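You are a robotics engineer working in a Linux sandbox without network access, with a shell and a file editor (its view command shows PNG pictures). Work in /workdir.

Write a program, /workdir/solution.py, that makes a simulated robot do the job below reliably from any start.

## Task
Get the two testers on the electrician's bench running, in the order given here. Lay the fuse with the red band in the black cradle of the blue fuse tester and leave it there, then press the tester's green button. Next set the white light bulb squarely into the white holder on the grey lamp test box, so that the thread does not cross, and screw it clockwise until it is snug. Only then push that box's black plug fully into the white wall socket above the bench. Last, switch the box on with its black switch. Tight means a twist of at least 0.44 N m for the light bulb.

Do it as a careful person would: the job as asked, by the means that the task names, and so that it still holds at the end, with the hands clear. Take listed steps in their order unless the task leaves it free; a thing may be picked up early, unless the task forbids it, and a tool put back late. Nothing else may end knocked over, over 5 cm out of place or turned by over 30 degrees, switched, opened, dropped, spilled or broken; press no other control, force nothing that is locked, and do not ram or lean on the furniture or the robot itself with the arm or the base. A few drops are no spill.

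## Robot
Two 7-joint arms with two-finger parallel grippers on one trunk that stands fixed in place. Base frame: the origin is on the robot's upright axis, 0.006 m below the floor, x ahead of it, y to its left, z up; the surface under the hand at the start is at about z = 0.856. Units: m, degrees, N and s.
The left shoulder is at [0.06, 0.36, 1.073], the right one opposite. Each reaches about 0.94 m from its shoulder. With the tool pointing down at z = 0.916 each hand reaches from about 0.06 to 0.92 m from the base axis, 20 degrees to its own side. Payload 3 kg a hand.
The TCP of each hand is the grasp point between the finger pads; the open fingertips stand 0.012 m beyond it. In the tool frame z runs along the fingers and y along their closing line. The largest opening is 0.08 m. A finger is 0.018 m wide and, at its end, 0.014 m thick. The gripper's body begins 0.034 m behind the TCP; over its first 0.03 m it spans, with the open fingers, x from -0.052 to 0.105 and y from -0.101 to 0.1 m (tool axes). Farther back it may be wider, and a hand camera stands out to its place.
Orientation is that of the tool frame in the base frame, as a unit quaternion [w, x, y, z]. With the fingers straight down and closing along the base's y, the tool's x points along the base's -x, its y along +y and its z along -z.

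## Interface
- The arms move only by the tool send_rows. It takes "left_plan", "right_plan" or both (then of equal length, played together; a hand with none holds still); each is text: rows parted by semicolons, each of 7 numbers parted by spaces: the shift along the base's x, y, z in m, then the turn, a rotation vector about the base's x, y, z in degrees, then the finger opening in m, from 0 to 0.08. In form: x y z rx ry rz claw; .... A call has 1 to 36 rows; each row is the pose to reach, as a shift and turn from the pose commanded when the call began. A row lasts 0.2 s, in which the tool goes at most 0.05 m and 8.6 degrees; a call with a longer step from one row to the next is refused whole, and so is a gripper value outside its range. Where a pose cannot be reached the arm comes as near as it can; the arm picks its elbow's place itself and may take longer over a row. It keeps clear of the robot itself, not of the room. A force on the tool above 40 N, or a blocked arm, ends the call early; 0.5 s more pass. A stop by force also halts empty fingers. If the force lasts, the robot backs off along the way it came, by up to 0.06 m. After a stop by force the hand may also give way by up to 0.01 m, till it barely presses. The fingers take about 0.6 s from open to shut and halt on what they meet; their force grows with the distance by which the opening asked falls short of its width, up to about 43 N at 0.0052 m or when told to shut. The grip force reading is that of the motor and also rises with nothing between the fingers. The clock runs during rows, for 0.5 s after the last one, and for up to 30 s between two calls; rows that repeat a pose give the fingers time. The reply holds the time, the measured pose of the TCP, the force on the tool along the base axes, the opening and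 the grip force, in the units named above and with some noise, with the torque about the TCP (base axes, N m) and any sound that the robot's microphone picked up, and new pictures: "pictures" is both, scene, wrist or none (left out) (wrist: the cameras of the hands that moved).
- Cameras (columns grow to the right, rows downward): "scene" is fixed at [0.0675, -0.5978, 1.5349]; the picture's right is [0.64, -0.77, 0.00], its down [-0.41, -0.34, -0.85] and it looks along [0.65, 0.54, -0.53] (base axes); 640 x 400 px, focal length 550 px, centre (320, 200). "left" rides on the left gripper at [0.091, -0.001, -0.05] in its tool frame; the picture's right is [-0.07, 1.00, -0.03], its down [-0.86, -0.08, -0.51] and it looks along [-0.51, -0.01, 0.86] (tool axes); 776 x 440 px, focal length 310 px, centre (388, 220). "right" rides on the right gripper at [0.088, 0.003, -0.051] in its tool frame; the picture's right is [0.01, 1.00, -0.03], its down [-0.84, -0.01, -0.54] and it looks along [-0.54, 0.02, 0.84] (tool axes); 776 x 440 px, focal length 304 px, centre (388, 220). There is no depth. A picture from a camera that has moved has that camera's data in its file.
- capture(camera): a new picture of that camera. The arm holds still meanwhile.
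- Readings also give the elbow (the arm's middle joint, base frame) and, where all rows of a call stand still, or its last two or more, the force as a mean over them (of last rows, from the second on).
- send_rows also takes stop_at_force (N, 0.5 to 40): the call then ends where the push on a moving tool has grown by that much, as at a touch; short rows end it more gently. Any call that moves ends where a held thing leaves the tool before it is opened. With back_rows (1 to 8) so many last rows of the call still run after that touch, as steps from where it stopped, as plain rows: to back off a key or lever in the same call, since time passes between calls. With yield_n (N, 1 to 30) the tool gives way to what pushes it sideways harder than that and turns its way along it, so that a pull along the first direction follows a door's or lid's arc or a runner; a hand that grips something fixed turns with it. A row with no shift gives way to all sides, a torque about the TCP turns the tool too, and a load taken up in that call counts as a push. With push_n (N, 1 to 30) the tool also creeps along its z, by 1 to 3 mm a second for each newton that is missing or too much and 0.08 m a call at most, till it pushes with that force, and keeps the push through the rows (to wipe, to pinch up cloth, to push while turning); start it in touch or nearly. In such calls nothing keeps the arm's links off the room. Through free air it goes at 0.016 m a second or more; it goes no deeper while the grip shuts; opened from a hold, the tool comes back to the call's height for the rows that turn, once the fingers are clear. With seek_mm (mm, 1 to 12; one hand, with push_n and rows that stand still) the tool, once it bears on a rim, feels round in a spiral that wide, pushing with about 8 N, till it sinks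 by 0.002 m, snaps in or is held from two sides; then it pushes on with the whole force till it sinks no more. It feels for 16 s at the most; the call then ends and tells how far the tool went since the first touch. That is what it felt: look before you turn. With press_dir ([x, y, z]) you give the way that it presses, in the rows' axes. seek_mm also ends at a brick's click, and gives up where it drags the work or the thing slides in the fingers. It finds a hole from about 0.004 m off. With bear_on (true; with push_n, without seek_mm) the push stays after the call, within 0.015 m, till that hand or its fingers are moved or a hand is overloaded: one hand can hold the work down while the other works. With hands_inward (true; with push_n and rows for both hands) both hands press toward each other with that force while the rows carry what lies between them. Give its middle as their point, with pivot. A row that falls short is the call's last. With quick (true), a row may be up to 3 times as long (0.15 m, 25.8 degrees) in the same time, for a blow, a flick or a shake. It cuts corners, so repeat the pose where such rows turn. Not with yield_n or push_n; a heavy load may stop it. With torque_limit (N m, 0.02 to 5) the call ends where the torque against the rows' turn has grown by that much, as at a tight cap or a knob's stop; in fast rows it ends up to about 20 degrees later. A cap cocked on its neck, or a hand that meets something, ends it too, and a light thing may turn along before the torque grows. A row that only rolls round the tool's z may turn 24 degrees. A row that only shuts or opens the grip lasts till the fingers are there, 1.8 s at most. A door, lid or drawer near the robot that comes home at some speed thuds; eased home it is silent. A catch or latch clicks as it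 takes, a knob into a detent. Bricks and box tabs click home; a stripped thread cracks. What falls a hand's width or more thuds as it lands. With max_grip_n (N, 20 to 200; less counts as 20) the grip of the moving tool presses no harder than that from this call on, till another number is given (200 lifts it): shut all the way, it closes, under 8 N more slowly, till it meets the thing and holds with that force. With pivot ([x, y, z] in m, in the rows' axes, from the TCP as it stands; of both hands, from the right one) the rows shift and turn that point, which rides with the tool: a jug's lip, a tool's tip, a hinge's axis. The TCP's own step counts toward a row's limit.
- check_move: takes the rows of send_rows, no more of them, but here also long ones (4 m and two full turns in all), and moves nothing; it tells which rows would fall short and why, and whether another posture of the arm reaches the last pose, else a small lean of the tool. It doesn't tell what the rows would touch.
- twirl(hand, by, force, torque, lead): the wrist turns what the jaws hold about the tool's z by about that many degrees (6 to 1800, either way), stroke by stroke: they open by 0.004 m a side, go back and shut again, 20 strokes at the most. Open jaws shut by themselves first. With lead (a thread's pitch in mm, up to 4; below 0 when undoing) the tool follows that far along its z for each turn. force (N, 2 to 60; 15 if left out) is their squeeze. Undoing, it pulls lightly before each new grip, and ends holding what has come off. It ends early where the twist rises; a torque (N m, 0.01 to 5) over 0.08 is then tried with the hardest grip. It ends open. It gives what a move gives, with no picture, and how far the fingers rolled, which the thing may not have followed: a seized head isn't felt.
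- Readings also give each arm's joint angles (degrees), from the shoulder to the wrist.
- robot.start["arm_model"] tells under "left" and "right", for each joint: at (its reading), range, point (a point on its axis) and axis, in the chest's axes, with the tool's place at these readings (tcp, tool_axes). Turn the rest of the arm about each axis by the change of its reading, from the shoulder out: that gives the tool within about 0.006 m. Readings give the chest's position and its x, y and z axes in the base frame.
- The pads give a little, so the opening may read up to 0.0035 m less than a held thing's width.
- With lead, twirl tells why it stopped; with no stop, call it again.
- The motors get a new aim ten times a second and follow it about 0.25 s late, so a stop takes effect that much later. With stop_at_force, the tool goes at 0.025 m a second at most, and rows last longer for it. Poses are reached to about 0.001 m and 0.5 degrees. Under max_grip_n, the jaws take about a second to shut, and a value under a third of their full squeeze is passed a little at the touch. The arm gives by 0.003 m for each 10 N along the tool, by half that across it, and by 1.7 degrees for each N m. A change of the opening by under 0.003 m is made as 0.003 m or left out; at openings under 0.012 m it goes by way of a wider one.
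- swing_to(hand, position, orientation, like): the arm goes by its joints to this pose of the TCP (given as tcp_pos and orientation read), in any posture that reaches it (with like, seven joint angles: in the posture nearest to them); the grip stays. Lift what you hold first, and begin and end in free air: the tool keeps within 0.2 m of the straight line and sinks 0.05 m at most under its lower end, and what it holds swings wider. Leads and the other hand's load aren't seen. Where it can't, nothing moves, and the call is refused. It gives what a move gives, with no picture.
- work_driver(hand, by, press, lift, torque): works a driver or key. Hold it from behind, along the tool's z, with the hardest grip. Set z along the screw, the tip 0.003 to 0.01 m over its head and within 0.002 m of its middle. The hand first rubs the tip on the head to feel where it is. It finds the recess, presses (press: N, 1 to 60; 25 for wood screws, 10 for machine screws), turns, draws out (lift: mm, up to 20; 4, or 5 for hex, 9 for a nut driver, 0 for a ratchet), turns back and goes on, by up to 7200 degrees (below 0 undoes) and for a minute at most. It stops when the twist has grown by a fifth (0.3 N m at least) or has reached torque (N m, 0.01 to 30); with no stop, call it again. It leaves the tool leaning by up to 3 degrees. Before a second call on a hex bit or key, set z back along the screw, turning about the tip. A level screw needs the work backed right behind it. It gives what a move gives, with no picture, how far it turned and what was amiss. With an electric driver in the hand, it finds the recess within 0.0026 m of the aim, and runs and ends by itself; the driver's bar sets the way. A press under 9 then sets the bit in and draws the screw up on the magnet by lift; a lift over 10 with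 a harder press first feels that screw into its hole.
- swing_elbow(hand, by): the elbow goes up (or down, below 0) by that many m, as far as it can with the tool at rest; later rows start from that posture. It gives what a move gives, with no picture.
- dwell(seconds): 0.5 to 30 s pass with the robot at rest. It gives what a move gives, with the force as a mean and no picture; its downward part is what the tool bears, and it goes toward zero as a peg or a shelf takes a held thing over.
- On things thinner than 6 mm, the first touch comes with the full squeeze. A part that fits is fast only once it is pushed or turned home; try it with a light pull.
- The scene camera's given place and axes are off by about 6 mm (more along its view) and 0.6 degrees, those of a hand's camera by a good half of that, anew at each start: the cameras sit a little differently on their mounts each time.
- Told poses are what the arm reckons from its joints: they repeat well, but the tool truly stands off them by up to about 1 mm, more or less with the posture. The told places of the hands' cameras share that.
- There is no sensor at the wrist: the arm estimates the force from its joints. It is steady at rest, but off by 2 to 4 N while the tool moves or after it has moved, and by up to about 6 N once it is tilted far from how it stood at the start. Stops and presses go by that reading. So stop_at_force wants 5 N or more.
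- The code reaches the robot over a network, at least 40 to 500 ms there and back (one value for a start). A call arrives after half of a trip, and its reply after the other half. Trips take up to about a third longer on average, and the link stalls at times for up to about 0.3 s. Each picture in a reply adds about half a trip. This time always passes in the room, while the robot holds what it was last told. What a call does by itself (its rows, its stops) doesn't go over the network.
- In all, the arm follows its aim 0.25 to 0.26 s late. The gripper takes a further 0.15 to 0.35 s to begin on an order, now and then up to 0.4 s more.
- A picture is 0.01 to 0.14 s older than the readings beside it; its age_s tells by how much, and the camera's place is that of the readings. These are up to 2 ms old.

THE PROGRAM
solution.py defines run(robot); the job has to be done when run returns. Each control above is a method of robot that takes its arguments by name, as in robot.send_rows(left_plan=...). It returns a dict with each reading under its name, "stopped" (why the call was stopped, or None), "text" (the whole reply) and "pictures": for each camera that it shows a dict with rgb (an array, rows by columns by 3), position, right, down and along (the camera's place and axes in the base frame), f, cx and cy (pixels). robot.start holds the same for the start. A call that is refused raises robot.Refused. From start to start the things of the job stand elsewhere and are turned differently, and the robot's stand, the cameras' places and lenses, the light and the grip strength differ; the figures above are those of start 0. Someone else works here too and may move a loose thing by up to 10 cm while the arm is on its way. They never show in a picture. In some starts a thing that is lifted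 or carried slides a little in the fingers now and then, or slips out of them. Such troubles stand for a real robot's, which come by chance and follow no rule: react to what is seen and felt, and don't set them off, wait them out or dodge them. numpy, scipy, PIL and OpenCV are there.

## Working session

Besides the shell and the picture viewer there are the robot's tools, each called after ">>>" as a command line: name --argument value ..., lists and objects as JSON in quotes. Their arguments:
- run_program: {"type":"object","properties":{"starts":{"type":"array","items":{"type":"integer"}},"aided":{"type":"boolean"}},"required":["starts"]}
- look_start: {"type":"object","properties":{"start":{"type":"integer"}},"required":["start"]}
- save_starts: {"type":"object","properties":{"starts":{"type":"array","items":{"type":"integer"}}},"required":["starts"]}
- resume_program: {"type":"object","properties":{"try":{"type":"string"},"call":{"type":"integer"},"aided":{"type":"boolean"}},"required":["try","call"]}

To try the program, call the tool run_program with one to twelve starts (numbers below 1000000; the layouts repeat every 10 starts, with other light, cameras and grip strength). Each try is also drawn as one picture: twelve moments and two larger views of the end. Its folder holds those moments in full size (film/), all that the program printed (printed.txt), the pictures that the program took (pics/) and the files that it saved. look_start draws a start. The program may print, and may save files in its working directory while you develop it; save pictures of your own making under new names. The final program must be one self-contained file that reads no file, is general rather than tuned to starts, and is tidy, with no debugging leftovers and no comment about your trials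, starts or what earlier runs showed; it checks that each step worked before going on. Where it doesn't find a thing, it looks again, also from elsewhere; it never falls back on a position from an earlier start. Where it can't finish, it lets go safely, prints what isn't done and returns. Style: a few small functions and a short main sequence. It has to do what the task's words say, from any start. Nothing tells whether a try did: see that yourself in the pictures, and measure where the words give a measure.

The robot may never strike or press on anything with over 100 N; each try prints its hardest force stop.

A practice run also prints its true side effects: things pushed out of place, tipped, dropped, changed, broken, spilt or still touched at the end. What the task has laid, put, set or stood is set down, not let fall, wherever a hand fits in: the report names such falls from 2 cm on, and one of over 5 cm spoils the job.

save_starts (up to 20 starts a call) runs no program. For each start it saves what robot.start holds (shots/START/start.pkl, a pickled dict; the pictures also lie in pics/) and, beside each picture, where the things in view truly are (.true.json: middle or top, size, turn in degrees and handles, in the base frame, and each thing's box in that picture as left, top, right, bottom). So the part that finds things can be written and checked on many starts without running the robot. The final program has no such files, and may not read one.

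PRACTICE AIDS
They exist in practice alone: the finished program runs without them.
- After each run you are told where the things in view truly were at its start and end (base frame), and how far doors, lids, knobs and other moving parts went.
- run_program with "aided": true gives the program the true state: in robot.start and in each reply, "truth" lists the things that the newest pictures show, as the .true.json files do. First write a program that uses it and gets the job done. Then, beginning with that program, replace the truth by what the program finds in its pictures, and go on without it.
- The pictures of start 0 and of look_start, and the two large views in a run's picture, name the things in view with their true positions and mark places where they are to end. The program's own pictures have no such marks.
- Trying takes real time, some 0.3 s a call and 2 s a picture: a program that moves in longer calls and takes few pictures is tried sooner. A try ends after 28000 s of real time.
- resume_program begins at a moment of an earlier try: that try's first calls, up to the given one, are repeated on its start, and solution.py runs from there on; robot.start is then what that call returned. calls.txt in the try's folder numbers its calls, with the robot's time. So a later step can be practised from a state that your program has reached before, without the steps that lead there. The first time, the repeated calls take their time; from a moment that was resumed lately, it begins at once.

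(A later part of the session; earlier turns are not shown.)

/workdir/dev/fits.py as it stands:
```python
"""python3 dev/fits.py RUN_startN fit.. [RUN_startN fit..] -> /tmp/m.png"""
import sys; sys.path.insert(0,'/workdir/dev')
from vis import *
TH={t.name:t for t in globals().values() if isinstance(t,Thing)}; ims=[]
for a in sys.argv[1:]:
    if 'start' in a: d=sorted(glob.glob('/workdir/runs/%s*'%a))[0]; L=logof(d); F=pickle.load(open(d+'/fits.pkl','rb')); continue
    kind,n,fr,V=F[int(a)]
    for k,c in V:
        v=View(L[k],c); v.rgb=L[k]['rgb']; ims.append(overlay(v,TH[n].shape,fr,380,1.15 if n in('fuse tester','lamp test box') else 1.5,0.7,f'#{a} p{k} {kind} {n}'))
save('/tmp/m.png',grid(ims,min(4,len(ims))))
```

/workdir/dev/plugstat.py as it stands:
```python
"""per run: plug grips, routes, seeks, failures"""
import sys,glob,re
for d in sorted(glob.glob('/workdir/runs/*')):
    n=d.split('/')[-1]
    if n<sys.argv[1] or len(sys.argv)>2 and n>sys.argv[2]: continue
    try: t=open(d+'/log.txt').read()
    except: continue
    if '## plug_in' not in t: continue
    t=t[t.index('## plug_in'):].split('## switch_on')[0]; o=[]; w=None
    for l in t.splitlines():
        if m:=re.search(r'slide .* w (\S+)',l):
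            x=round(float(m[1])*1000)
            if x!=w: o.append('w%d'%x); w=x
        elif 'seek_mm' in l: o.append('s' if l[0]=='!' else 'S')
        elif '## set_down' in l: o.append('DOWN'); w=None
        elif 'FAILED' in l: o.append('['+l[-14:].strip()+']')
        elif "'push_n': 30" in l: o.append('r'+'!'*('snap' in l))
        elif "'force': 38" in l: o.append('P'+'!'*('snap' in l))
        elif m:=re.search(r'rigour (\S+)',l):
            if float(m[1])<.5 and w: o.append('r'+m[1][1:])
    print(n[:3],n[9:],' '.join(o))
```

>>> run_program --starts '[158,168,178,188,166,176,198,208]' --aided true

```text
start 158: the program ran to its end; ended at 594 s after 296 calls; force stops 0; side effects: none; picture: runs/074_start158/film.png
truly, at the start (base frame, m): red fuse middle [0.394, 0.106, 0.861], turned -7.0 degrees; fuse cradle top [0.51, 0.193, 0.894], turned -90.0 degrees; fuse test button middle [0.595, 0.148, 0.898], slid to -0.0 (shut 0.0, open 0.004); lamp test box middle [0.782, -0.414, 0.9], turned 7.0 degrees; lamp test box plug middle [0.891, -0.282, 0.874], turned 113.0 degrees; lamp test box socket middle [0.922, -0.468, 1.023], turned -92.0 degrees; saddles drawer middle [0.864, -0.265, 1.31], slid to -0.0 (shut 0.0, open 0.128); earths drawer middle [0.864, -0.265, 1.375], slid to 0.0 (shut 0.0, open 0.128); markers drawer middle [0.864, -0.265, 1.245], slid to -0.0 (shut 0.0, open 0.128); clips drawer middle [0.864, -0.265, 1.44], slid to 0.0 (shut 0.0, open 0.128); crimps drawer middle [0.842, -0.165, 1.31], slid to 0.0254 (shut 0.0, open 0.128); cable connector middle [0.819, -0.063, 1.301], turned 64.0 degrees; crimps packet middle [0.845, -0.165, 1.308], turned -92.0 degrees
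truly, at the end (base frame, m): red fuse middle [0.508, 0.19, 0.903], turned 87.0 degrees; fuse cradle top [0.51, 0.193, 0.894], turned -90.0 degrees; fuse test button middle [0.595, 0.148, 0.898], slid to -0.0 (shut 0.0, open 0.004); lamp test box middle [0.761, -0.411, 0.9], turned 2.0 degrees; lamp test box plug middle [0.908, -0.467, 1.023], turned -92.0 degrees; lamp test box socket middle [0.922, -0.468, 1.023], turned -92.0 degrees; lamp test switch middle [0.814, -0.491, 0.893], turned to 50.0 degrees (shut 0.0, open 50.0); double socket plate middle [0.431, -0.349, 0.866], turned -91.0 degrees; double socket plate middle [0.432, -0.348, 0.857], turned -94.0 degrees; double socket plate middle [0.531, -0.353, 0.866], turned -90.0 degrees; cable connector middle [0.454, -0.585, 0.863], turned -2.0 degrees; voltage pen middle [0.537, 0.414, 0.862], turned -82.0 degrees; double socket plate middle [0.529, -0.351, 0.857], turned -94.0 degrees; cable connector middle [0.43, -0.628, 0.863], turned 97.0 degrees
truly, parts that move: fuse test button slides from 0 (shut) to 4 (open) mm: -0 at the start, -0 to 3.5 on the way, -0 at the end; saddles drawer slides from 0 (shut) to 128 (open) mm: -0 at the start, -0 to -0 on the way, -0 at the end; earths drawer slides from 0 (shut) to 128 (open) mm: 0 at the start, 0 to 0 on the way, 0 at the end; markers drawer slides from 0 (shut) to 128 (open) mm: -0 at the start, -0 to -0 on the way, -0 at the end; clips drawer slides from 0 (shut) to 128 (open) mm: 0 at the start, 0 to 0 on the way, 0 at the end; crimps drawer slides from 0 (shut) to 128 (open) mm: 25.4 at the start, 25.4 to 25.4 on the way, 25.4 at the end; lamp test switch turns from 0 (shut) to 50 (open) degrees: -0 at the start, -0 to 50 on the way, 50 at the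 end; lock rings drawer slides from 0 (shut) to 128 (open) mm: 0 at the start, 0 to 0 on the way, 0 at the end

start 168: the program ran to its end; ended at 517 s after 240 calls; force stops 0; side effects: none; picture: runs/074_start168/film.png
truly, at the start (base frame, m): red fuse middle [0.394, 0.106, 0.852], turned -7.0 degrees; fuse cradle top [0.51, 0.194, 0.885], turned -90.0 degrees; fuse test button middle [0.595, 0.148, 0.889], slid to -0.0 (shut 0.0, open 0.004); lamp test box middle [0.782, -0.413, 0.891], turned 8.0 degrees; lamp test box plug middle [0.891, -0.282, 0.865], turned 113.0 degrees; lamp test box socket middle [0.922, -0.467, 1.013], turned -92.0 degrees; lamp test switch middle [0.842, -0.488, 0.873], turned to -0.0 degrees (shut 0.0, open 50.0); earths drawer middle [0.864, -0.265, 1.365], slid to 0.0 (shut 0.0, open 0.128); saddles drawer middle [0.864, -0.265, 1.3], slid to -0.0 (shut 0.0, open 0.128); clips drawer middle [0.864, -0.265, 1.43], slid to 0.0 (shut 0.0, open 0.128); markers drawer middle [0.864, -0.265, 1.235], slid to -0.0 (shut 0.0, open 0.128); studs drawer middle [0.843, -0.164, 1.365], slid to 0.0251 (shut 0.0, open 0.128); lock rings drawer middle [0.842, -0.164, 1.235], slid to 0.0252 (shut 0.0, open 0.128); crimps drawer middle [0.868, -0.165, 1.3], slid to 0.0 (shut 0.0, open 0.128); glands drawer middle [0.868, -0.165, 1.43], slid to 0.0 (shut 0.0, open 0.128); blanks drawer middle [0.849, 0.036, 1.365], slid to 0.0254 (shut 0.0, open 0.128)
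truly, at the end (base frame, m): red fuse middle [0.512, 0.19, 0.894], turned 89.0 degrees; fuse cradle top [0.51, 0.194, 0.885], turned -90.0 degrees; fuse test button middle [0.595, 0.148, 0.889], slid to -0.0 (shut 0.0, open 0.004); lamp test box middle [0.798, -0.423, 0.891], turned -5.0 degrees; lamp test box plug middle [0.908, -0.467, 1.013], turned -91.0 degrees; lamp test box socket middle [0.922, -0.467, 1.013], turned -92.0 degrees; lamp test switch middle [0.841, -0.509, 0.884], turned to 50.0 degrees (shut 0.0, open 50.0); double socket plate middle [0.429, -0.349, 0.857], turned -93.0 degrees; double socket plate middle [0.43, -0.348, 0.848], turned -96.0 degrees; double socket plate middle [0.531, -0.353, 0.857], turned -90.0 degrees; cable connector middle [0.454, -0.585, 0.853], turned -2.0 degrees; voltage pen middle [0.537, 0.414, 0.852], turned -82.0 degrees; double socket plate middle [0.529, -0.351, 0.848], turned -94.0 degrees
truly, parts that move: fuse test button slides from 0 (shut) to 4 (open) mm: -0 at the start, -0 to 3.5 on the way, -0 at the end; lamp test switch turns from 0 (shut) to 50 (open) degrees: -0 at the start, -0 to 50 on the way, 50 at the end; earths drawer slides from 0 (shut) to 128 (open) mm: 0 at the start, 0 to 0 on the way, 0 at the end; saddles drawer slides from 0 (shut) to 128 (open) mm: -0 at the start, -0 to -0 on the way, -0 at the end; clips drawer slides from 0 (shut) to 128 (open) mm: 0 at the start, 0 to 0 on the way, 0 at the end; markers drawer slides from 0 (shut) to 128 (open) mm: -0 at the start, -0 to -0 on the way, -0 at the end; studs drawer slides from 0 (shut) to 128 (open) mm: 25.1 at the start, 25.1 to 25.1 on the way, 25.1 at the end; lock rings drawer slides from 0 (shut) to 128 (open) mm: 25.2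 at the start, 25.2 to 25.2 on the way, 25.2 at the end

start 178: the program ran to its end; ended at 630 s after 280 calls; force stops 1, the hardest at 42 N; side effects: none; picture: runs/074_start178/film.png
truly, at the start (base frame, m): red fuse middle [0.294, 0.11, 0.868], turned -7.0 degrees; fuse cradle top [0.41, 0.197, 0.901], turned -90.0 degrees; fuse test button middle [0.495, 0.151, 0.905], slid to -0.0 (shut 0.0, open 0.004); lamp test box middle [0.682, -0.41, 0.907], turned 8.0 degrees; lamp test box plug middle [0.791, -0.279, 0.881], turned 113.0 degrees; lamp test box socket middle [0.822, -0.464, 1.03], turned -92.0 degrees; lamp test switch middle [0.742, -0.485, 0.889], turned to -0.0 degrees (shut 0.0, open 50.0); markers drawer middle [0.739, -0.261, 1.252], slid to 0.0252 (shut 0.0, open 0.128); saddles drawer middle [0.764, -0.262, 1.317], slid to -0.0 (shut 0.0, open 0.128); pins packet middle [0.728, -0.06, 1.38], turned -96.0 degrees; earths drawer middle [0.764, -0.262, 1.382], slid to 0.0 (shut 0.0, open 0.128); pins drawer middle [0.746, -0.061, 1.382], slid to 0.0254 (shut 0.0, open 0.128); cable connector middle [0.438, -0.601, 0.87], turned 166.0 degrees; cable connector middle [0.395, -0.585, 0.87], turned -61.0 degrees; connectors bin middle [0.393, -0.629, 0.895], turned -92.0 degrees; couplers drawer middle [0.75, 0.039, 1.252], slid to 0.0251 (shut 0.0, open 0.128)
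truly, at the end (base frame, m): red fuse middle [0.41, 0.195, 0.91], turned -88.0 degrees; fuse cradle top [0.41, 0.197, 0.901], turned -90.0 degrees; fuse test button middle [0.495, 0.151, 0.905], slid to -0.0 (shut 0.0, open 0.004); lamp test box middle [0.663, -0.418, 0.907], turned 3.0 degrees; lamp test box plug middle [0.808, -0.463, 1.03], turned -92.0 degrees; lamp test box socket middle [0.822, -0.464, 1.03], turned -92.0 degrees; lamp test switch middle [0.717, -0.498, 0.9], turned to 50.0 degrees (shut 0.0, open 50.0); light bulb middle [0.623, -0.42, 0.985], turned 68.0 degrees; double socket plate middle [0.329, -0.346, 0.873], turned -93.0 degrees; double socket plate middle [0.33, -0.345, 0.864], turned -96.0 degrees; double socket plate middle [0.431, -0.349, 0.873], turned -90.0 degrees; double socket plate middle [0.429, -0.348, 0.864], turned -94.0 degrees; cable connector middle [0.355, -0.581, 0.87], turned -2.0 degrees; cable connector middle [0.395, -0.585, 0.87], turned -61.0 degrees; connectors bin middle [0.393, -0.629, 0.895], turned -92.0 degrees; markers drawer middle [0.739, -0.261, 1.252], slid to 0.0252 (shut 0.0, open 0.128)
truly, parts that move: fuse test button slides from 0 (shut) to 4 (open) mm: -0 at the start, -0 to 3.5 on the way, -0 at the end; lamp test switch turns from 0 (shut) to 50 (open) degrees: -0 at the start, -0 to 50 on the way, 50 at the end; markers drawer slides from 0 (shut) to 128 (open) mm: 25.2 at the start, 25.2 to 25.2 on the way, 25.2 at the end; saddles drawer slides from 0 (shut) to 128 (open) mm: -0 at the start, -0 to -0 on the way, -0 at the end; earths drawer slides from 0 (shut) to 128 (open) mm: 0 at the start, 0 to 0 on the way, 0 at the end; pins drawer slides from 0 (shut) to 128 (open) mm: 25.4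 at the start, 25.4 to 25.4 on the way, 25.4 at the end; couplers drawer slides from 0 (shut) to 128 (open) mm: 25.1 at the start, 25.1 to 25.1 on the way, 25.1 at the end; lock rings drawer slides from 0 (shut) to 128 (open) mm: 25.1 at the start, 25.1 to 25.1 on the way, 25.1 at the end

start 188: the program ran to its end; ended at 1443 s after 712 calls; force stops 0; side effects: none; picture: runs/074_start188/film.png
truly, at the start (base frame, m): red fuse middle [0.394, 0.106, 0.854], turned -7.0 degrees; fuse cradle top [0.51, 0.193, 0.887], turned -90.0 degrees; fuse test button middle [0.595, 0.148, 0.891], slid to -0.0 (shut 0.0, open 0.004); lamp test box middle [0.782, -0.414, 0.893], turned 7.0 degrees; lamp test box plug middle [0.891, -0.282, 0.867], turned 113.0 degrees; lamp test box socket middle [0.922, -0.468, 1.016], turned -92.0 degrees; saddles drawer middle [0.839, -0.265, 1.303], slid to 0.025 (shut 0.0, open 0.128); pins packet middle [0.829, -0.064, 1.366], turned -96.0 degrees; markers drawer middle [0.839, -0.265, 1.238], slid to 0.025 (shut 0.0, open 0.128); earths drawer middle [0.864, -0.265, 1.368], slid to 0.0 (shut 0.0, open 0.128); blanks drawer middle [0.849, 0.035, 1.368], slid to 0.0252 (shut 0.0, open 0.128); pins drawer middle [0.846, -0.065, 1.368], slid to 0.0251 (shut 0.0, open 0.128); markers packet middle [0.862, -0.265, 1.236], turned -88.0 degrees; bushes packet middle [0.859, -0.072, 1.236], turned -109.0 degrees; caps drawer middle [0.875, 0.034, 1.303], slid to -0.0 (shut 0.0, open 0.128); spares drawer middle [0.871, -0.066, 1.303], slid to -0.0 (shut 0.0, open 0.128)
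truly, at the end (base frame, m): red fuse middle [0.502, 0.19, 0.896], turned 89.0 degrees; fuse cradle top [0.511, 0.193, 0.887], turned -90.0 degrees; fuse test button middle [0.595, 0.148, 0.891], slid to -0.0 (shut 0.0, open 0.004); lamp test box middle [0.779, -0.413, 0.893], turned 7.0 degrees; lamp test box plug middle [0.794, -0.434, 0.94], turned -166.0 degrees; lamp test box socket middle [0.922, -0.468, 1.016], turned -92.0 degrees; double socket plate middle [0.431, -0.349, 0.859], turned -91.0 degrees; double socket plate middle [0.432, -0.348, 0.85], turned -94.0 degrees; double socket plate middle [0.531, -0.353, 0.859], turned -90.0 degrees; cable connector middle [0.454, -0.585, 0.856], turned -2.0 degrees; voltage pen middle [0.537, 0.414, 0.855], turned -82.0 degrees; double socket plate middle [0.529, -0.351, 0.85], turned -94.0 degrees
truly, parts that move: fuse test button slides from 0 (shut) to 4 (open) mm: -0 at the start, -0 to 3.4 on the way, -0 at the end; saddles drawer slides from 0 (shut) to 128 (open) mm: 25 at the start, 25 to 25 on the way, 25 at the end; markers drawer slides from 0 (shut) to 128 (open) mm: 25 at the start, 25 to 25 on the way, 25 at the end; earths drawer slides from 0 (shut) to 128 (open) mm: 0 at the start, 0 to 0 on the way, 0 at the end; blanks drawer slides from 0 (shut) to 128 (open) mm: 25.2 at the start, 25.2 to 25.2 on the way, 25.2 at the end; pins drawer slides from 0 (shut) to 128 (open) mm: 25.1 at the start, 25.1 to 25.1 on the way, 25.1 at the end; caps drawer slides from 0 (shut) to 128 (open) mm: -0 at the start, -0 to -0 on the way, -0 at the end; spares drawer slides from 0 (shut) to 128 (open) mm: -0 at the start, -0 to -0 on the way, -0 at the end
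Not done, as the plug is nowhere to be seen: plug in, switch on

start 166: the program ran to its end; ended at 486 s after 261 calls; force stops 0; side effects: none; picture: runs/074_start166/film.png
truly, at the start (base frame, m): red fuse middle [0.531, 0.064, 0.867], turned 69.0 degrees; fuse cradle top [0.406, 0.227, 0.9], turned -95.0 degrees; fuse test button middle [0.486, 0.174, 0.904], slid to -0.0 (shut 0.0, open 0.004); lamp test box middle [0.674, -0.305, 0.906], turned 0.0 degrees; lamp test box plug middle [0.707, -0.44, 0.88], turned -90.0 degrees; lamp test box socket middle [0.8, -0.43, 1.028], turned -92.0 degrees; lamp test switch middle [0.724, -0.387, 0.887], turned to -0.0 degrees (shut 0.0, open 50.0); clips drawer middle [0.717, -0.227, 1.445], slid to 0.025 (shut 0.0, open 0.128); pipe clip middle [0.702, -0.206, 1.444], turned -132.0 degrees; pipe clip middle [0.73, -0.234, 1.444], turned 112.0 degrees; earths drawer middle [0.742, -0.228, 1.38], slid to 0.0 (shut 0.0, open 0.128); saddles drawer middle [0.742, -0.228, 1.315], slid to -0.0 (shut 0.0, open 0.128); markers drawer middle [0.742, -0.228, 1.25], slid to -0.0 (shut 0.0, open 0.128); markers packet middle [0.746, -0.214, 1.248], turned -94.0 degrees; crimps drawer middle [0.72, -0.127, 1.315], slid to 0.0255 (shut 0.0, open 0.128); crimps packet middle [0.723, -0.127, 1.313], turned -92.0 degrees
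truly, at the end (base frame, m): red fuse middle [0.408, 0.225, 0.908], turned 83.0 degrees; fuse cradle top [0.406, 0.227, 0.9], turned -95.0 degrees; fuse test button middle [0.487, 0.174, 0.904], slid to -0.0 (shut 0.0, open 0.004); lamp test box middle [0.652, -0.273, 0.906], turned -10.0 degrees; lamp test box plug middle [0.786, -0.43, 1.028], turned -92.0 degrees; lamp test box socket middle [0.8, -0.43, 1.028], turned -92.0 degrees; lamp test switch middle [0.687, -0.363, 0.899], turned to 50.0 degrees (shut 0.0, open 50.0); voltage pen middle [0.415, 0.452, 0.867], turned -82.0 degrees; double socket plate middle [0.309, -0.312, 0.872], turned -91.0 degrees; double socket plate middle [0.409, -0.316, 0.872], turned -90.0 degrees; cable connector middle [0.332, -0.548, 0.868], turned -2.0 degrees; double socket plate middle [0.31, -0.311, 0.863], turned -94.0 degrees; light bulb middle [0.613, -0.266, 0.984], turned 25.0 degrees; cable connector middle [0.373, -0.552, 0.868], turned -61.0 degrees; double socket plate middle [0.407, -0.314, 0.863], turned -94.0 degrees; links packet middle [0.717, 0.273, 1.313], turned -96.0 degrees
truly, parts that move: fuse test button slides from 0 (shut) to 4 (open) mm: -0 at the start, -0 to 2.8 on the way, -0 at the end; lamp test switch turns from 0 (shut) to 50 (open) degrees: -0 at the start, -0 to 50 on the way, 50 at the end; clips drawer slides from 0 (shut) to 128 (open) mm: 25 at the start, 25 to 25 on the way, 25 at the end; earths drawer slides from 0 (shut) to 128 (open) mm: 0 at the start, 0 to 0 on the way, 0 at the end; saddles drawer slides from 0 (shut) to 128 (open) mm: -0 at the start, -0 to -0 on the way, -0 at the end; markers drawer slides from 0 (shut) to 128 (open) mm: -0 at the start, -0 to -0 on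 the way, -0 at the end; crimps drawer slides from 0 (shut) to 128 (open) mm: 25.5 at the start, 25.5 to 25.5 on the way, 25.5 at the end; studs drawer slides from 0 (shut) to 128 (open) mm: 0 at the start, 0 to 0 on the way, 0 at the end

start 176: the program ran to its end; ended at 571 s after 313 calls; force stops 0; side effects: none; picture: runs/074_start176/film.png
truly, at the start (base frame, m): red fuse middle [0.531, 0.064, 0.86], turned 69.0 degrees; fuse cradle top [0.406, 0.227, 0.892], turned -95.0 degrees; fuse test button middle [0.486, 0.174, 0.896], slid to -0.0 (shut 0.0, open 0.004); lamp test box middle [0.674, -0.305, 0.898], turned 0.0 degrees; lamp test box plug middle [0.707, -0.44, 0.872], turned -90.0 degrees; lamp test box socket middle [0.8, -0.43, 1.021], turned -92.0 degrees; lamp test switch middle [0.724, -0.387, 0.88], turned to -0.0 degrees (shut 0.0, open 50.0); pins packet middle [0.707, -0.027, 1.371], turned -96.0 degrees; pins drawer middle [0.724, -0.028, 1.373], slid to 0.0254 (shut 0.0, open 0.128); couplers drawer middle [0.728, 0.072, 1.243], slid to 0.025 (shut 0.0, open 0.128); blanks drawer middle [0.728, 0.072, 1.373], slid to 0.0253 (shut 0.0, open 0.128); spares drawer middle [0.749, -0.028, 1.308], slid to -0.0 (shut 0.0, open 0.128); bushes drawer middle [0.749, -0.028, 1.243], slid to 0.0 (shut 0.0, open 0.128); caps drawer middle [0.753, 0.071, 1.308], slid to -0.0 (shut 0.0, open 0.128); crimps drawer middle [0.746, -0.128, 1.308], slid to 0.0 (shut 0.0, open 0.128); ties drawer middle [0.749, -0.028, 1.438], slid to 0.0 (shut 0.0, open 0.128)
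truly, at the end (base frame, m): red fuse middle [0.408, 0.223, 0.901], turned -96.0 degrees; fuse cradle top [0.406, 0.226, 0.892], turned -95.0 degrees; fuse test button middle [0.487, 0.174, 0.896], slid to -0.0 (shut 0.0, open 0.004); lamp test box middle [0.673, -0.334, 0.898], turned -17.0 degrees; lamp test box plug middle [0.786, -0.43, 1.021], turned -92.0 degrees; lamp test box socket middle [0.8, -0.43, 1.021], turned -92.0 degrees; lamp test switch middle [0.697, -0.427, 0.892], turned to 50.0 degrees (shut 0.0, open 50.0); double socket plate middle [0.303, -0.308, 0.864], turned -89.0 degrees; double socket plate middle [0.409, -0.316, 0.864], turned -90.0 degrees; light bulb middle [0.635, -0.322, 0.976], turned 42.0 degrees; cable connector middle [0.332, -0.548, 0.861], turned -2.0 degrees; double socket plate middle [0.304, -0.307, 0.855], turned -92.0 degrees; cable connector middle [0.373, -0.552, 0.861], turned -61.0 degrees; double socket plate middle [0.407, -0.314, 0.855], turned -94.0 degrees; connectors bin middle [0.371, -0.595, 0.886], turned -92.0 degrees; cable connector middle [0.416, -0.567, 0.861], turned 165.0 degrees
truly, parts that move: fuse test button slides from 0 (shut) to 4 (open) mm: -0 at the start, -0 to 2.8 on the way, -0 at the end; lamp test switch turns from 0 (shut) to 50 (open) degrees: -0 at the start, -0 to 50 on the way, 50 at the end; pins drawer slides from 0 (shut) to 128 (open) mm: 25.4 at the start, 25.4 to 25.4 on the way, 25.4 at the end; couplers drawer slides from 0 (shut) to 128 (open) mm: 25 at the start, 25 to 25 on the way, 25 at the end; blanks drawer slides from 0 (shut) to 128 (open) mm: 25.3 at the start, 25.3 to 25.3 on the way, 25.3 at the end; spares drawer slides from 0 (shut) to 128 (open) mm: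 -0 at the start, -0 to -0 on the way, -0 at the end; bushes drawer slides from 0 (shut) to 128 (open) mm: 0 at the start, 0 to 0 on the way, 0 at the end; caps drawer slides from 0 (shut) to 128 (open) mm: -0 at the start, -0 to -0 on the way, -0 at the end

start 198: the program ran to its end; ended at 585 s after 250 calls; force stops 0; side effects: none; picture: runs/074_start198/film.png
truly, at the start (base frame, m): red fuse middle [0.394, 0.106, 0.853], turned -7.0 degrees; fuse cradle top [0.51, 0.193, 0.885], turned -90.0 degrees; fuse test button middle [0.595, 0.148, 0.889], slid to -0.0 (shut 0.0, open 0.004); lamp test box middle [0.782, -0.414, 0.891], turned 7.0 degrees; lamp test box plug middle [0.891, -0.282, 0.865], turned 113.0 degrees; lamp test box socket middle [0.922, -0.468, 1.014], turned -92.0 degrees; lamp test switch middle [0.842, -0.489, 0.873], turned to -0.0 degrees (shut 0.0, open 50.0); lock rings drawer middle [0.868, -0.165, 1.236], slid to 0.0 (shut 0.0, open 0.128); crimps drawer middle [0.868, -0.165, 1.301], slid to 0.0 (shut 0.0, open 0.128); studs drawer middle [0.868, -0.165, 1.366], slid to 0.0 (shut 0.0, open 0.128); lock rings packet middle [0.892, -0.16, 1.234], turned -85.0 degrees; light bulb middle [0.664, -0.061, 0.897], turned -2.0 degrees; saddles drawer middle [0.839, -0.264, 1.301], slid to 0.0255 (shut 0.0, open 0.128); earths drawer middle [0.839, -0.264, 1.366], slid to 0.0253 (shut 0.0, open 0.128); saddles packet middle [0.861, -0.265, 1.299], turned -88.0 degrees; double socket plate middle [0.431, -0.349, 0.857], turned -91.0 degrees
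truly, at the end (base frame, m): red fuse middle [0.511, 0.196, 0.894], turned 89.0 degrees; fuse cradle top [0.51, 0.193, 0.885], turned -90.0 degrees; fuse test button middle [0.595, 0.148, 0.89], slid to -0.0 (shut 0.0, open 0.004); lamp test box middle [0.761, -0.411, 0.891], turned 3.0 degrees; lamp test box plug middle [0.908, -0.467, 1.014], turned -92.0 degrees; lamp test box socket middle [0.922, -0.468, 1.014], turned -92.0 degrees; lamp test switch middle [0.814, -0.491, 0.885], turned to 50.0 degrees (shut 0.0, open 50.0); double socket plate middle [0.431, -0.349, 0.857], turned -91.0 degrees; double socket plate middle [0.432, -0.348, 0.848], turned -94.0 degrees; double socket plate middle [0.531, -0.353, 0.857], turned -90.0 degrees; cable connector middle [0.454, -0.585, 0.854], turned -2.0 degrees; voltage pen middle [0.537, 0.414, 0.853], turned -82.0 degrees; double socket plate middle [0.529, -0.351, 0.848], turned -94.0 degrees
truly, parts that move: fuse test button slides from 0 (shut) to 4 (open) mm: -0 at the start, -0 to 3.1 on the way, -0 at the end; lamp test switch turns from 0 (shut) to 50 (open) degrees: -0 at the start, -0 to 50 on the way, 50 at the end; lock rings drawer slides from 0 (shut) to 128 (open) mm: 0 at the start, 0 to 0 on the way, 0 at the end; crimps drawer slides from 0 (shut) to 128 (open) mm: 0 at the start, 0 to 0 on the way, 0 at the end; studs drawer slides from 0 (shut) to 128 (open) mm: 0 at the start, 0 to 0 on the way, 0 at the end; saddles drawer slides from 0 (shut) to 128 (open) mm: 25.5 at the start, 25.5 to 25.5 on the way, 25.5 at the end; earths drawer slides from 0 (shut) to 128 (open) mm: 25.3 at the start, 25.3 to 25.3 on the way, 25.3 at the end; markers drawer slides from 0 (shut) to 128 (open) mm: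 -0 at the start, -0 to -0 on the way, -0 at the end

start 208: the program ran to its end; ended at 570 s after 272 calls; force stops 1, the hardest at 51 N; side effects: none; picture: runs/074_start208/film.png
truly, at the start (base frame, m): red fuse middle [0.394, 0.106, 0.86], turned -7.0 degrees; fuse cradle top [0.51, 0.194, 0.893], turned -90.0 degrees; fuse test button middle [0.595, 0.148, 0.897], slid to -0.0 (shut 0.0, open 0.004); lamp test box middle [0.782, -0.413, 0.899], turned 8.0 degrees; lamp test box plug middle [0.891, -0.282, 0.873], turned 113.0 degrees; lamp test box socket middle [0.922, -0.467, 1.021], turned -92.0 degrees; lamp test switch middle [0.842, -0.488, 0.881], turned to -0.0 degrees (shut 0.0, open 50.0); crimps drawer middle [0.842, -0.164, 1.308], slid to 0.0253 (shut 0.0, open 0.128); buttons drawer middle [0.853, 0.136, 1.243], slid to 0.0253 (shut 0.0, open 0.128); double socket plate middle [0.429, -0.349, 0.865], turned -93.0 degrees; glands drawer middle [0.842, -0.164, 1.438], slid to 0.0252 (shut 0.0, open 0.128); double socket plate middle [0.43, -0.348, 0.856], turned -96.0 degrees; studs drawer middle [0.868, -0.165, 1.373], slid to 0.0 (shut 0.0, open 0.128); double socket plate middle [0.531, -0.353, 0.865], turned -90.0 degrees; light bulb middle [0.664, -0.061, 0.905], turned -2.0 degrees; double socket plate middle [0.529, -0.351, 0.856], turned -94.0 degrees
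truly, at the end (base frame, m): red fuse middle [0.512, 0.194, 0.902], turned 90.0 degrees; fuse cradle top [0.51, 0.194, 0.893], turned -90.0 degrees; fuse test button middle [0.595, 0.148, 0.897], slid to -0.0 (shut 0.0, open 0.004); lamp test box middle [0.764, -0.422, 0.899], turned 3.0 degrees; lamp test box plug middle [0.908, -0.467, 1.021], turned -92.0 degrees; lamp test box socket middle [0.922, -0.467, 1.021], turned -92.0 degrees; lamp test switch middle [0.817, -0.502, 0.892], turned to 50.0 degrees (shut 0.0, open 50.0); double socket plate middle [0.429, -0.349, 0.865], turned -93.0 degrees; double socket plate middle [0.43, -0.348, 0.856], turned -96.0 degrees; double socket plate middle [0.531, -0.353, 0.865], turned -90.0 degrees; cable connector middle [0.454, -0.585, 0.861], turned -2.0 degrees; voltage pen middle [0.537, 0.414, 0.86], turned -82.0 degrees; double socket plate middle [0.529, -0.351, 0.856], turned -94.0 degrees
truly, parts that move: fuse test button slides from 0 (shut) to 4 (open) mm: -0 at the start, -0 to 3.2 on the way, -0 at the end; lamp test switch turns from 0 (shut) to 50 (open) degrees: -0 at the start, -0 to 50 on the way, 50 at the end; crimps drawer slides from 0 (shut) to 128 (open) mm: 25.3 at the start, 25.3 to 25.3 on the way, 25.3 at the end; buttons drawer slides from 0 (shut) to 128 (open) mm: 25.3 at the start, 25.3 to 25.3 on the way, 25.3 at the end; glands drawer slides from 0 (shut) to 128 (open) mm: 25.2 at the start, 25.2 to 25.2 on the way, 25.2 at the end; studs drawer slides from 0 (shut) to 128 (open) mm: 0 at the start, 0 to 0 on the way, 0 at the end; markers drawer slides from 0 (shut) to 128 (open) mm: -0 at the start, -0 to -0 on the way, -0 at the end; saddles drawer slides from 0 (shut) to 128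 (open) mm: -0 at the start, -0 to -0 on the way, -0 at the end
```

```bash
cd /workdir; python3 dev/plugstat.py 074 2>&1 | tail | cut -c1-220; A='## plug_in' W=130 dev/lg 074_start188 '^[!]|FAILED|chose|slide|route|fit plug|held|fit box' 2>&1 | head -42;  grep -H 'passed its limit' runs/074_*/log.txt | cut -c1-200
```

```text
074 158 w37 r.42 w36 s r!
074 166 w36 w35 S r!
074 168 w36 S S r r!
074 176 w37 s r!
074 178 w36 r.48 s r r!
074 188 w38 w37 S w36 S r r [ere to be seen] [ere to be seen] [ere to be seen] [ere to be seen] [ere to be seen] [ere to be seen] [ere to be seen] [ere to be seen]
074 198 w36 r.42 s r!
074 208 w38 r.48 s r r
=== 074_start188
# route 2304 rigour 0.48 3
#28 [157] fit plug sup 0.76 ev 192 err [-0.2 -0.2 1.1] yaw 113 tilt 1.1 (true 113 1)
#29 [157] fit plug sup 0.76 ev 191 err [-0.2 -0.2 1.1] yaw 113 tilt 1.2 (true 113 1)
# chose cost 5.5 13/42/0.6 -> -4/50/-0.8 gap 7 6 open 0.050
#31 [166] held plug sup 0.65 ev 39 err [1. 0.5 -0.7] yaw 112 tilt 1.7 (true 112 1)
# slide [-0.6 1.4 0.5] [-0.8 0.3 0.9] w 0.038
# chose cost 0.0 4/50/-0.8 -> 4/50/-0.8 gap 17 open 0.048
# chose cost 0.0 4/50/-0.8 -> 4/50/-0.8 gap 17 open 0.048
# route 2599 rigour 0.54 11
#32 [180] held plug sup 0.48 ev 17 err [7. -1.2 -5.4] yaw -95 tilt 90.1 (true -78 121)
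# slide [-1.7 1.3 -2.1] [-0.3 0. 0.4] w 0.0374
#33 [181] held plug sup 0.44 ev 12 err [7.2 -1.1 -4.7] yaw -95 tilt 90.2 (true -78 121)
# slide [-0.6 -0. -0.3] [-0.1 -0.1 0.1] w 0.0374
!183 r t 367.5 [0.8772, -0.467, 0.9999] F [-0.9, -0.8, 0.4] M [-0.12, 0.06, 0.13] w 0.0373 {'force': 6} 
#35 [185] held plug sup 0.45 ev 14 err [9.6 2.4 -4.3] yaw -82 tilt 90.7 (true -81 129)
# slide [-0.7 1.7 -1.6] [-5.3 -0.4 -11.8] w 0.0362
#36 [187] held plug sup 0.41 ev 9 err [10.3 1.4 -4.2] yaw -83 tilt 91.1 (true -81 129)
# slide [-0.2 -0.9 -0.4] [-0.4 -0.1 0.2] w 0.0362
!189 r t 391.5 [0.8792, -0.4669, 1.0031] F [-3.0, 0.3, 1.1] M [-0.05, 0.03, 0.03] w 0.0362 {'force': 6} 
#38 [191] held plug sup 0.35 ev 3 err [10.1 0.1 -4.7] yaw -94 tilt 90.0 (true -93 130)
# slide [-0.3 0.2 0.1] [-0.2 0. 0.4] w 0.0361
#39 [203] fit plug sup 0.44 ev 35 err [128.9 61.1 -75.] yaw 171 tilt 47.9 (true -166 90)
#40 [203] fit plug sup 0.45 ev 37 err [129.7 62.7 -76.7] yaw 168 tilt 49.0 (true -166 90)
#41 [212] fit plug sup 0.47 ev 44 err [140.7 428.9 -73.8] yaw 48 tilt 51.7 (true -166 90)
#42 [218] fit plug sup 0.44 ev 34 err [126.7 49. -61.5] yaw -113 tilt 38.2 (true -166 90)
#43 [227] fit plug sup 0.50 ev 54 err [123.5 86.5 -66.9] yaw 150 tilt 45.3 (true -166 90)
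#44 [233] fit plug sup 0.47 ev 44 err [146.6 435.8 -81.5] yaw 39 tilt 44.8 (true -166 90)
#45 [238] fit plug sup 0.46 ev 28 err [130.7 50.4 -66.3] yaw -57 tilt 52.3 (true -166 90)
#46 [247] fit plug sup 0.51 ev 58 err [124.2 84.7 -69.1] yaw 149 tilt 45.8 (true -166 90)
#! FAILED the plug is nowhere to be seen
#47 [253] fit plug sup 0.44 ev 30 err [51.2 -38.7 -60.7] yaw 28 tilt 65.9 (true -166 90)
#48 [258] fit plug sup 0.52 ev 49 err [121.4 40.5 -53.3] yaw 143 tilt 39.0 (true -166 90)
#49 [267] fit plug sup 0.53 ev 65 err [122.5 85.4 -68.1] yaw 143 tilt 49.3 (true -166 90)
#50 [273] fit plug sup 0.40 ev 17 err [45.4 -46.9 -60.1] yaw -114 tilt 74.1 (true -166 90)
#51 [278] fit plug sup 0.46 ev 33 err [129.7 48.6 -64.8] yaw 152 tilt 45.2 (true -166 90)
#52 [287] fit plug sup 0.52 ev 52 err [117.4 77.9 -70.6] yaw -119 tilt 43.8 (true -166 90)
#53 [293] fit plug sup 0.44 ev 32 err [140.4 437.1 -72.4] yaw -147 tilt 31.5 (true -166 90)
#54 [298] fit plug sup 0.45 ev 27 err [128.7 47.9 -63.5] yaw -60 tilt 52.1 (true -166 90)
#55 [309] fit plug sup 0.63 ev 43 err [-284.1 639.9 -73.1] yaw 36 tilt 23.5 (true -166 90)
#! FAILED the plug is nowhere to be seen
#56 [317] fit plug sup 0.49 ev 52 err [139.6 427.8 -72.1] yaw 53 tilt 52.3 (true -166 90)
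runs/074_start178/log.txt:!220 send_rows r t 498.4 [0.785, -0.4616, 1.0176] F [0.5, 0.0, 2.0] M [0.14, 0.12, 0.18] w 0.036 q [-42, 30, 30, 106, -68, 0, 48]  {'push_n': 30, 'press_dir': [0.998458718889
runs/074_start208/log.txt:!189 send_rows r t 401.3 [0.8907, -0.4675, 1.0086] F [-6.6, -1.9, 1.5] M [0.31, 0.04, -0.21] w 0.0374 q [-35, 50, 32, 84, -46, 2, 14]  {'push_n': 30, 'press_dir': [0.99637778
```

```bash
cd /workdir; python3 dev/fits.py 074_start188 31 32 35 38 39 47 2>&1 | tail -3 | cut -c1-200; for n in 168 178 208 158 198; do A='## plug_in' W=110 dev/lg 074_start$n '^[!]|FAILED|held' 2>&1 | head -12; done
```

```text
=== 074_start168
#31 [167] held plug sup 0.47 ev 14 err [0.3 0.2 -1.5] yaw 116 tilt 11.3 (true 116 12)
#32 [180] held plug sup 0.43 ev 10 err [3.1 -0.5 0.8] yaw -92 tilt 91.6 (true -92 102)
#33 [181] held plug sup 0.44 ev 11 err [2.3 -0.6 2.1] yaw -92 tilt 91.8 (true -92 102)
!183 r t 387.8 [0.8735, -0.4654, 1.0105] F [2.3, -2.7, 1.7] M [0.08, -0.19, 0.37] w 0.0361 {'force': 6} 
#35 [185] held plug sup 0.45 ev 12 err [3.4 -0. 0.8] yaw -92 tilt 92.6 (true -92 104)
#36 [187] held plug sup 0.45 ev 12 err [3.7 -0. 1.3] yaw -92 tilt 92.4 (true -92 104)
!189 r t 404.0 [0.8772, -0.4656, 0.9957] F [-1.2, -2.6, -0.8] M [0.01, -0.09, 0.15] w 0.0361 {'force': 6} 
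#38 [191] held plug sup 0.48 ev 14 err [4.1 -0.7 0.8] yaw -91 tilt 88.1 (true -91 99)
!193 r t 433.2 [0.8924, -0.4662, 1.0006] F [-31.7, 0.6, 3.3] M [-0.14, -0.27, 0.57] w 0.0361 {'push_n': 30} sn
!227 r t 495.1 [0.84, -0.5221, 0.883] F [-0.1, -0.9, -1.0] M [0.07, 0.08, -0.15] w 0.03 click 
=== 074_start178
#39 [202] held plug sup 0.52 ev 17 err [1.6 0.5 -2.5] yaw 116 tilt 12.6 (true 116 14)
#40 [214] held plug sup 0.56 ev 21 err [2. 0.9 -0.4] yaw -93 tilt 89.9 (true -94 97)
#41 [215] held plug sup 0.59 ev 23 err [2. 1. -0.6] yaw -93 tilt 90.0 (true -93 97)
!217 r t 486.3 [0.7718, -0.4603, 1.0184] F [-0.8, 1.6, 0.0] M [0.03, 0.02, 0.16] w 0.036 {'force': 6} 
!218 r t 492.8 [0.7773, -0.4605, 1.0135] F [-0.5, -0.7, 2.4] M [0.32, -0.08, 0.1] w 0.036 {'push_n': 12, 'seek
#43 [219] held plug sup 0.49 ev 15 err [2.5 0.6 -1.1] yaw -93 tilt 90.9 (true -93 99)
!220 r t 498.4 [0.785, -0.4616, 1.0176] F [0.5, 0.0, 2.0] M [0.14, 0.12, 0.18] w 0.036 {'push_n': 30} 
!221 r t 504.4 [0.7949, -0.4625, 1.0188] F [-29.7, 2.7, 3.8] M [-0.04, -0.46, -0.07] w 0.036 {'push_n': 30} sn
!269 r t 610.4 [0.718, -0.5095, 0.8998] F [-0.3, 2.7, -1.9] M [-0.08, -0.03, -0.03] w 0.0298 click 
=== 074_start208
#31 [167] held plug sup 0.55 ev 21 err [0.7 0.7 0.2] yaw 112 tilt 1.6 (true 112 2)
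#32 [182] held plug sup 0.51 ev 17 err [0.2 -0.6 0.6] yaw -93 tilt 89.8 (true -91 91)
#33 [183] held plug sup 0.53 ev 19 err [0.5 -0.4 0.6] yaw -93 tilt 89.7 (true -91 91)
!185 r t 388.0 [0.8758, -0.4676, 1.0084] F [2.7, -1.1, 0.9] M [-0.11, 0.07, -0.04] w 0.0378 {'force': 6} 
!186 r t 391.2 [0.8825, -0.4678, 1.0085] F [3.3, -0.9, 1.6] M [-0.04, 0.23, -0.09] w 0.0378 {'push_n': 12, 'se
#35 [187] held plug sup 0.55 ev 20 err [-0. -0.4 0.3] yaw -93 tilt 88.8 (true -91 90)
!189 r t 401.3 [0.8907, -0.4675, 1.0086] F [-6.6, -1.9, 1.5] M [0.31, 0.04, -0.21] w 0.0374 {'push_n': 30} 
!206 r t 431.0 [0.8719, -0.4676, 1.0205] F [-7.5, -1.9, 2.8] M [0.14, 0.16, -0.03] w 0.0 {'force': 38} snap 
!257 r t 547.6 [0.8177, -0.5139, 0.8922] F [2.5, -1.8, -0.3] M [0.18, 0.27, -0.08] w 0.03 click 
=== 074_start158
#37 [211] held plug sup 0.41 ev 8 err [0. -4.7 -0.8] yaw 120 tilt 5.3 (true 116 3)
#38 [229] held plug sup 0.45 ev 12 err [-0. -0.4 1.] yaw -92 tilt 90.3 (true -95 93)
#39 [230] held plug sup 0.55 ev 21 err [0.5 -0.9 -1.3] yaw -92 tilt 90.3 (true -95 93)
!232 r t 464.1 [0.8739, -0.466, 1.0098] F [3.6, 2.8, -2.3] M [-0.22, 0.1, -0.02] w 0.036 {'force': 6} 
!233 r t 473.5 [0.8796, -0.4669, 1.0095] F [2.8, 0.7, -0.1] M [0.08, 0.11, -0.01] w 0.036 {'push_n': 12, 'seek
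#41 [234] held plug sup 0.56 ev 22 err [1.3 -1.8 -1.4] yaw -92 tilt 90.1 (true -93 93)
!235 r t 479.8 [0.8914, -0.4682, 1.0113] F [-28.8, 5.3, 0.4] M [-0.01, -0.35, -0.56] w 0.036 {'push_n': 30} sn
!282 r t 573.2 [0.8139, -0.5074, 0.8906] F [2.4, -0.6, 0.2] M [0.04, 0.19, -0.04] w 0.0299 click 
=== 074_start198
#31 [163] held plug sup 0.57 ev 28 err [-0.8 0.1 -0.8] yaw 115 tilt 10.5 (true 115 10)
#32 [180] held plug sup 0.60 ev 31 err [0.6 1.5 -1.1] yaw -92 tilt 90.1 (true -94 93)
#33 [181] held plug sup 0.62 ev 33 err [0.5 1.4 -1.1] yaw -92 tilt 90.2 (true -94 93)
!183 r t 429.4 [0.8764, -0.4643, 1.0008] F [0.5, 2.1, 0.0] M [-0.17, 0.1, -0.48] w 0.036 {'force': 6} 
!184 r t 440.6 [0.8823, -0.4648, 1.0008] F [0.6, 1.4, 0.9] M [-0.03, 0.25, -0.32] w 0.036 {'push_n': 12, 'seek
#35 [185] held plug sup 0.59 ev 30 err [0.7 1.4 -0.1] yaw -92 tilt 90.6 (true -93 92)
!186 r t 447.4 [0.8921, -0.4656, 1.0017] F [-31.6, 5.0, 0.2] M [-0.17, -0.19, -0.67] w 0.036 {'push_n': 30} sn
!235 r t 559.5 [0.8139, -0.5026, 0.884] F [1.4, 0.0, 0.7] M [-0.03, 0.06, -0.04] w 0.0299 click 
```

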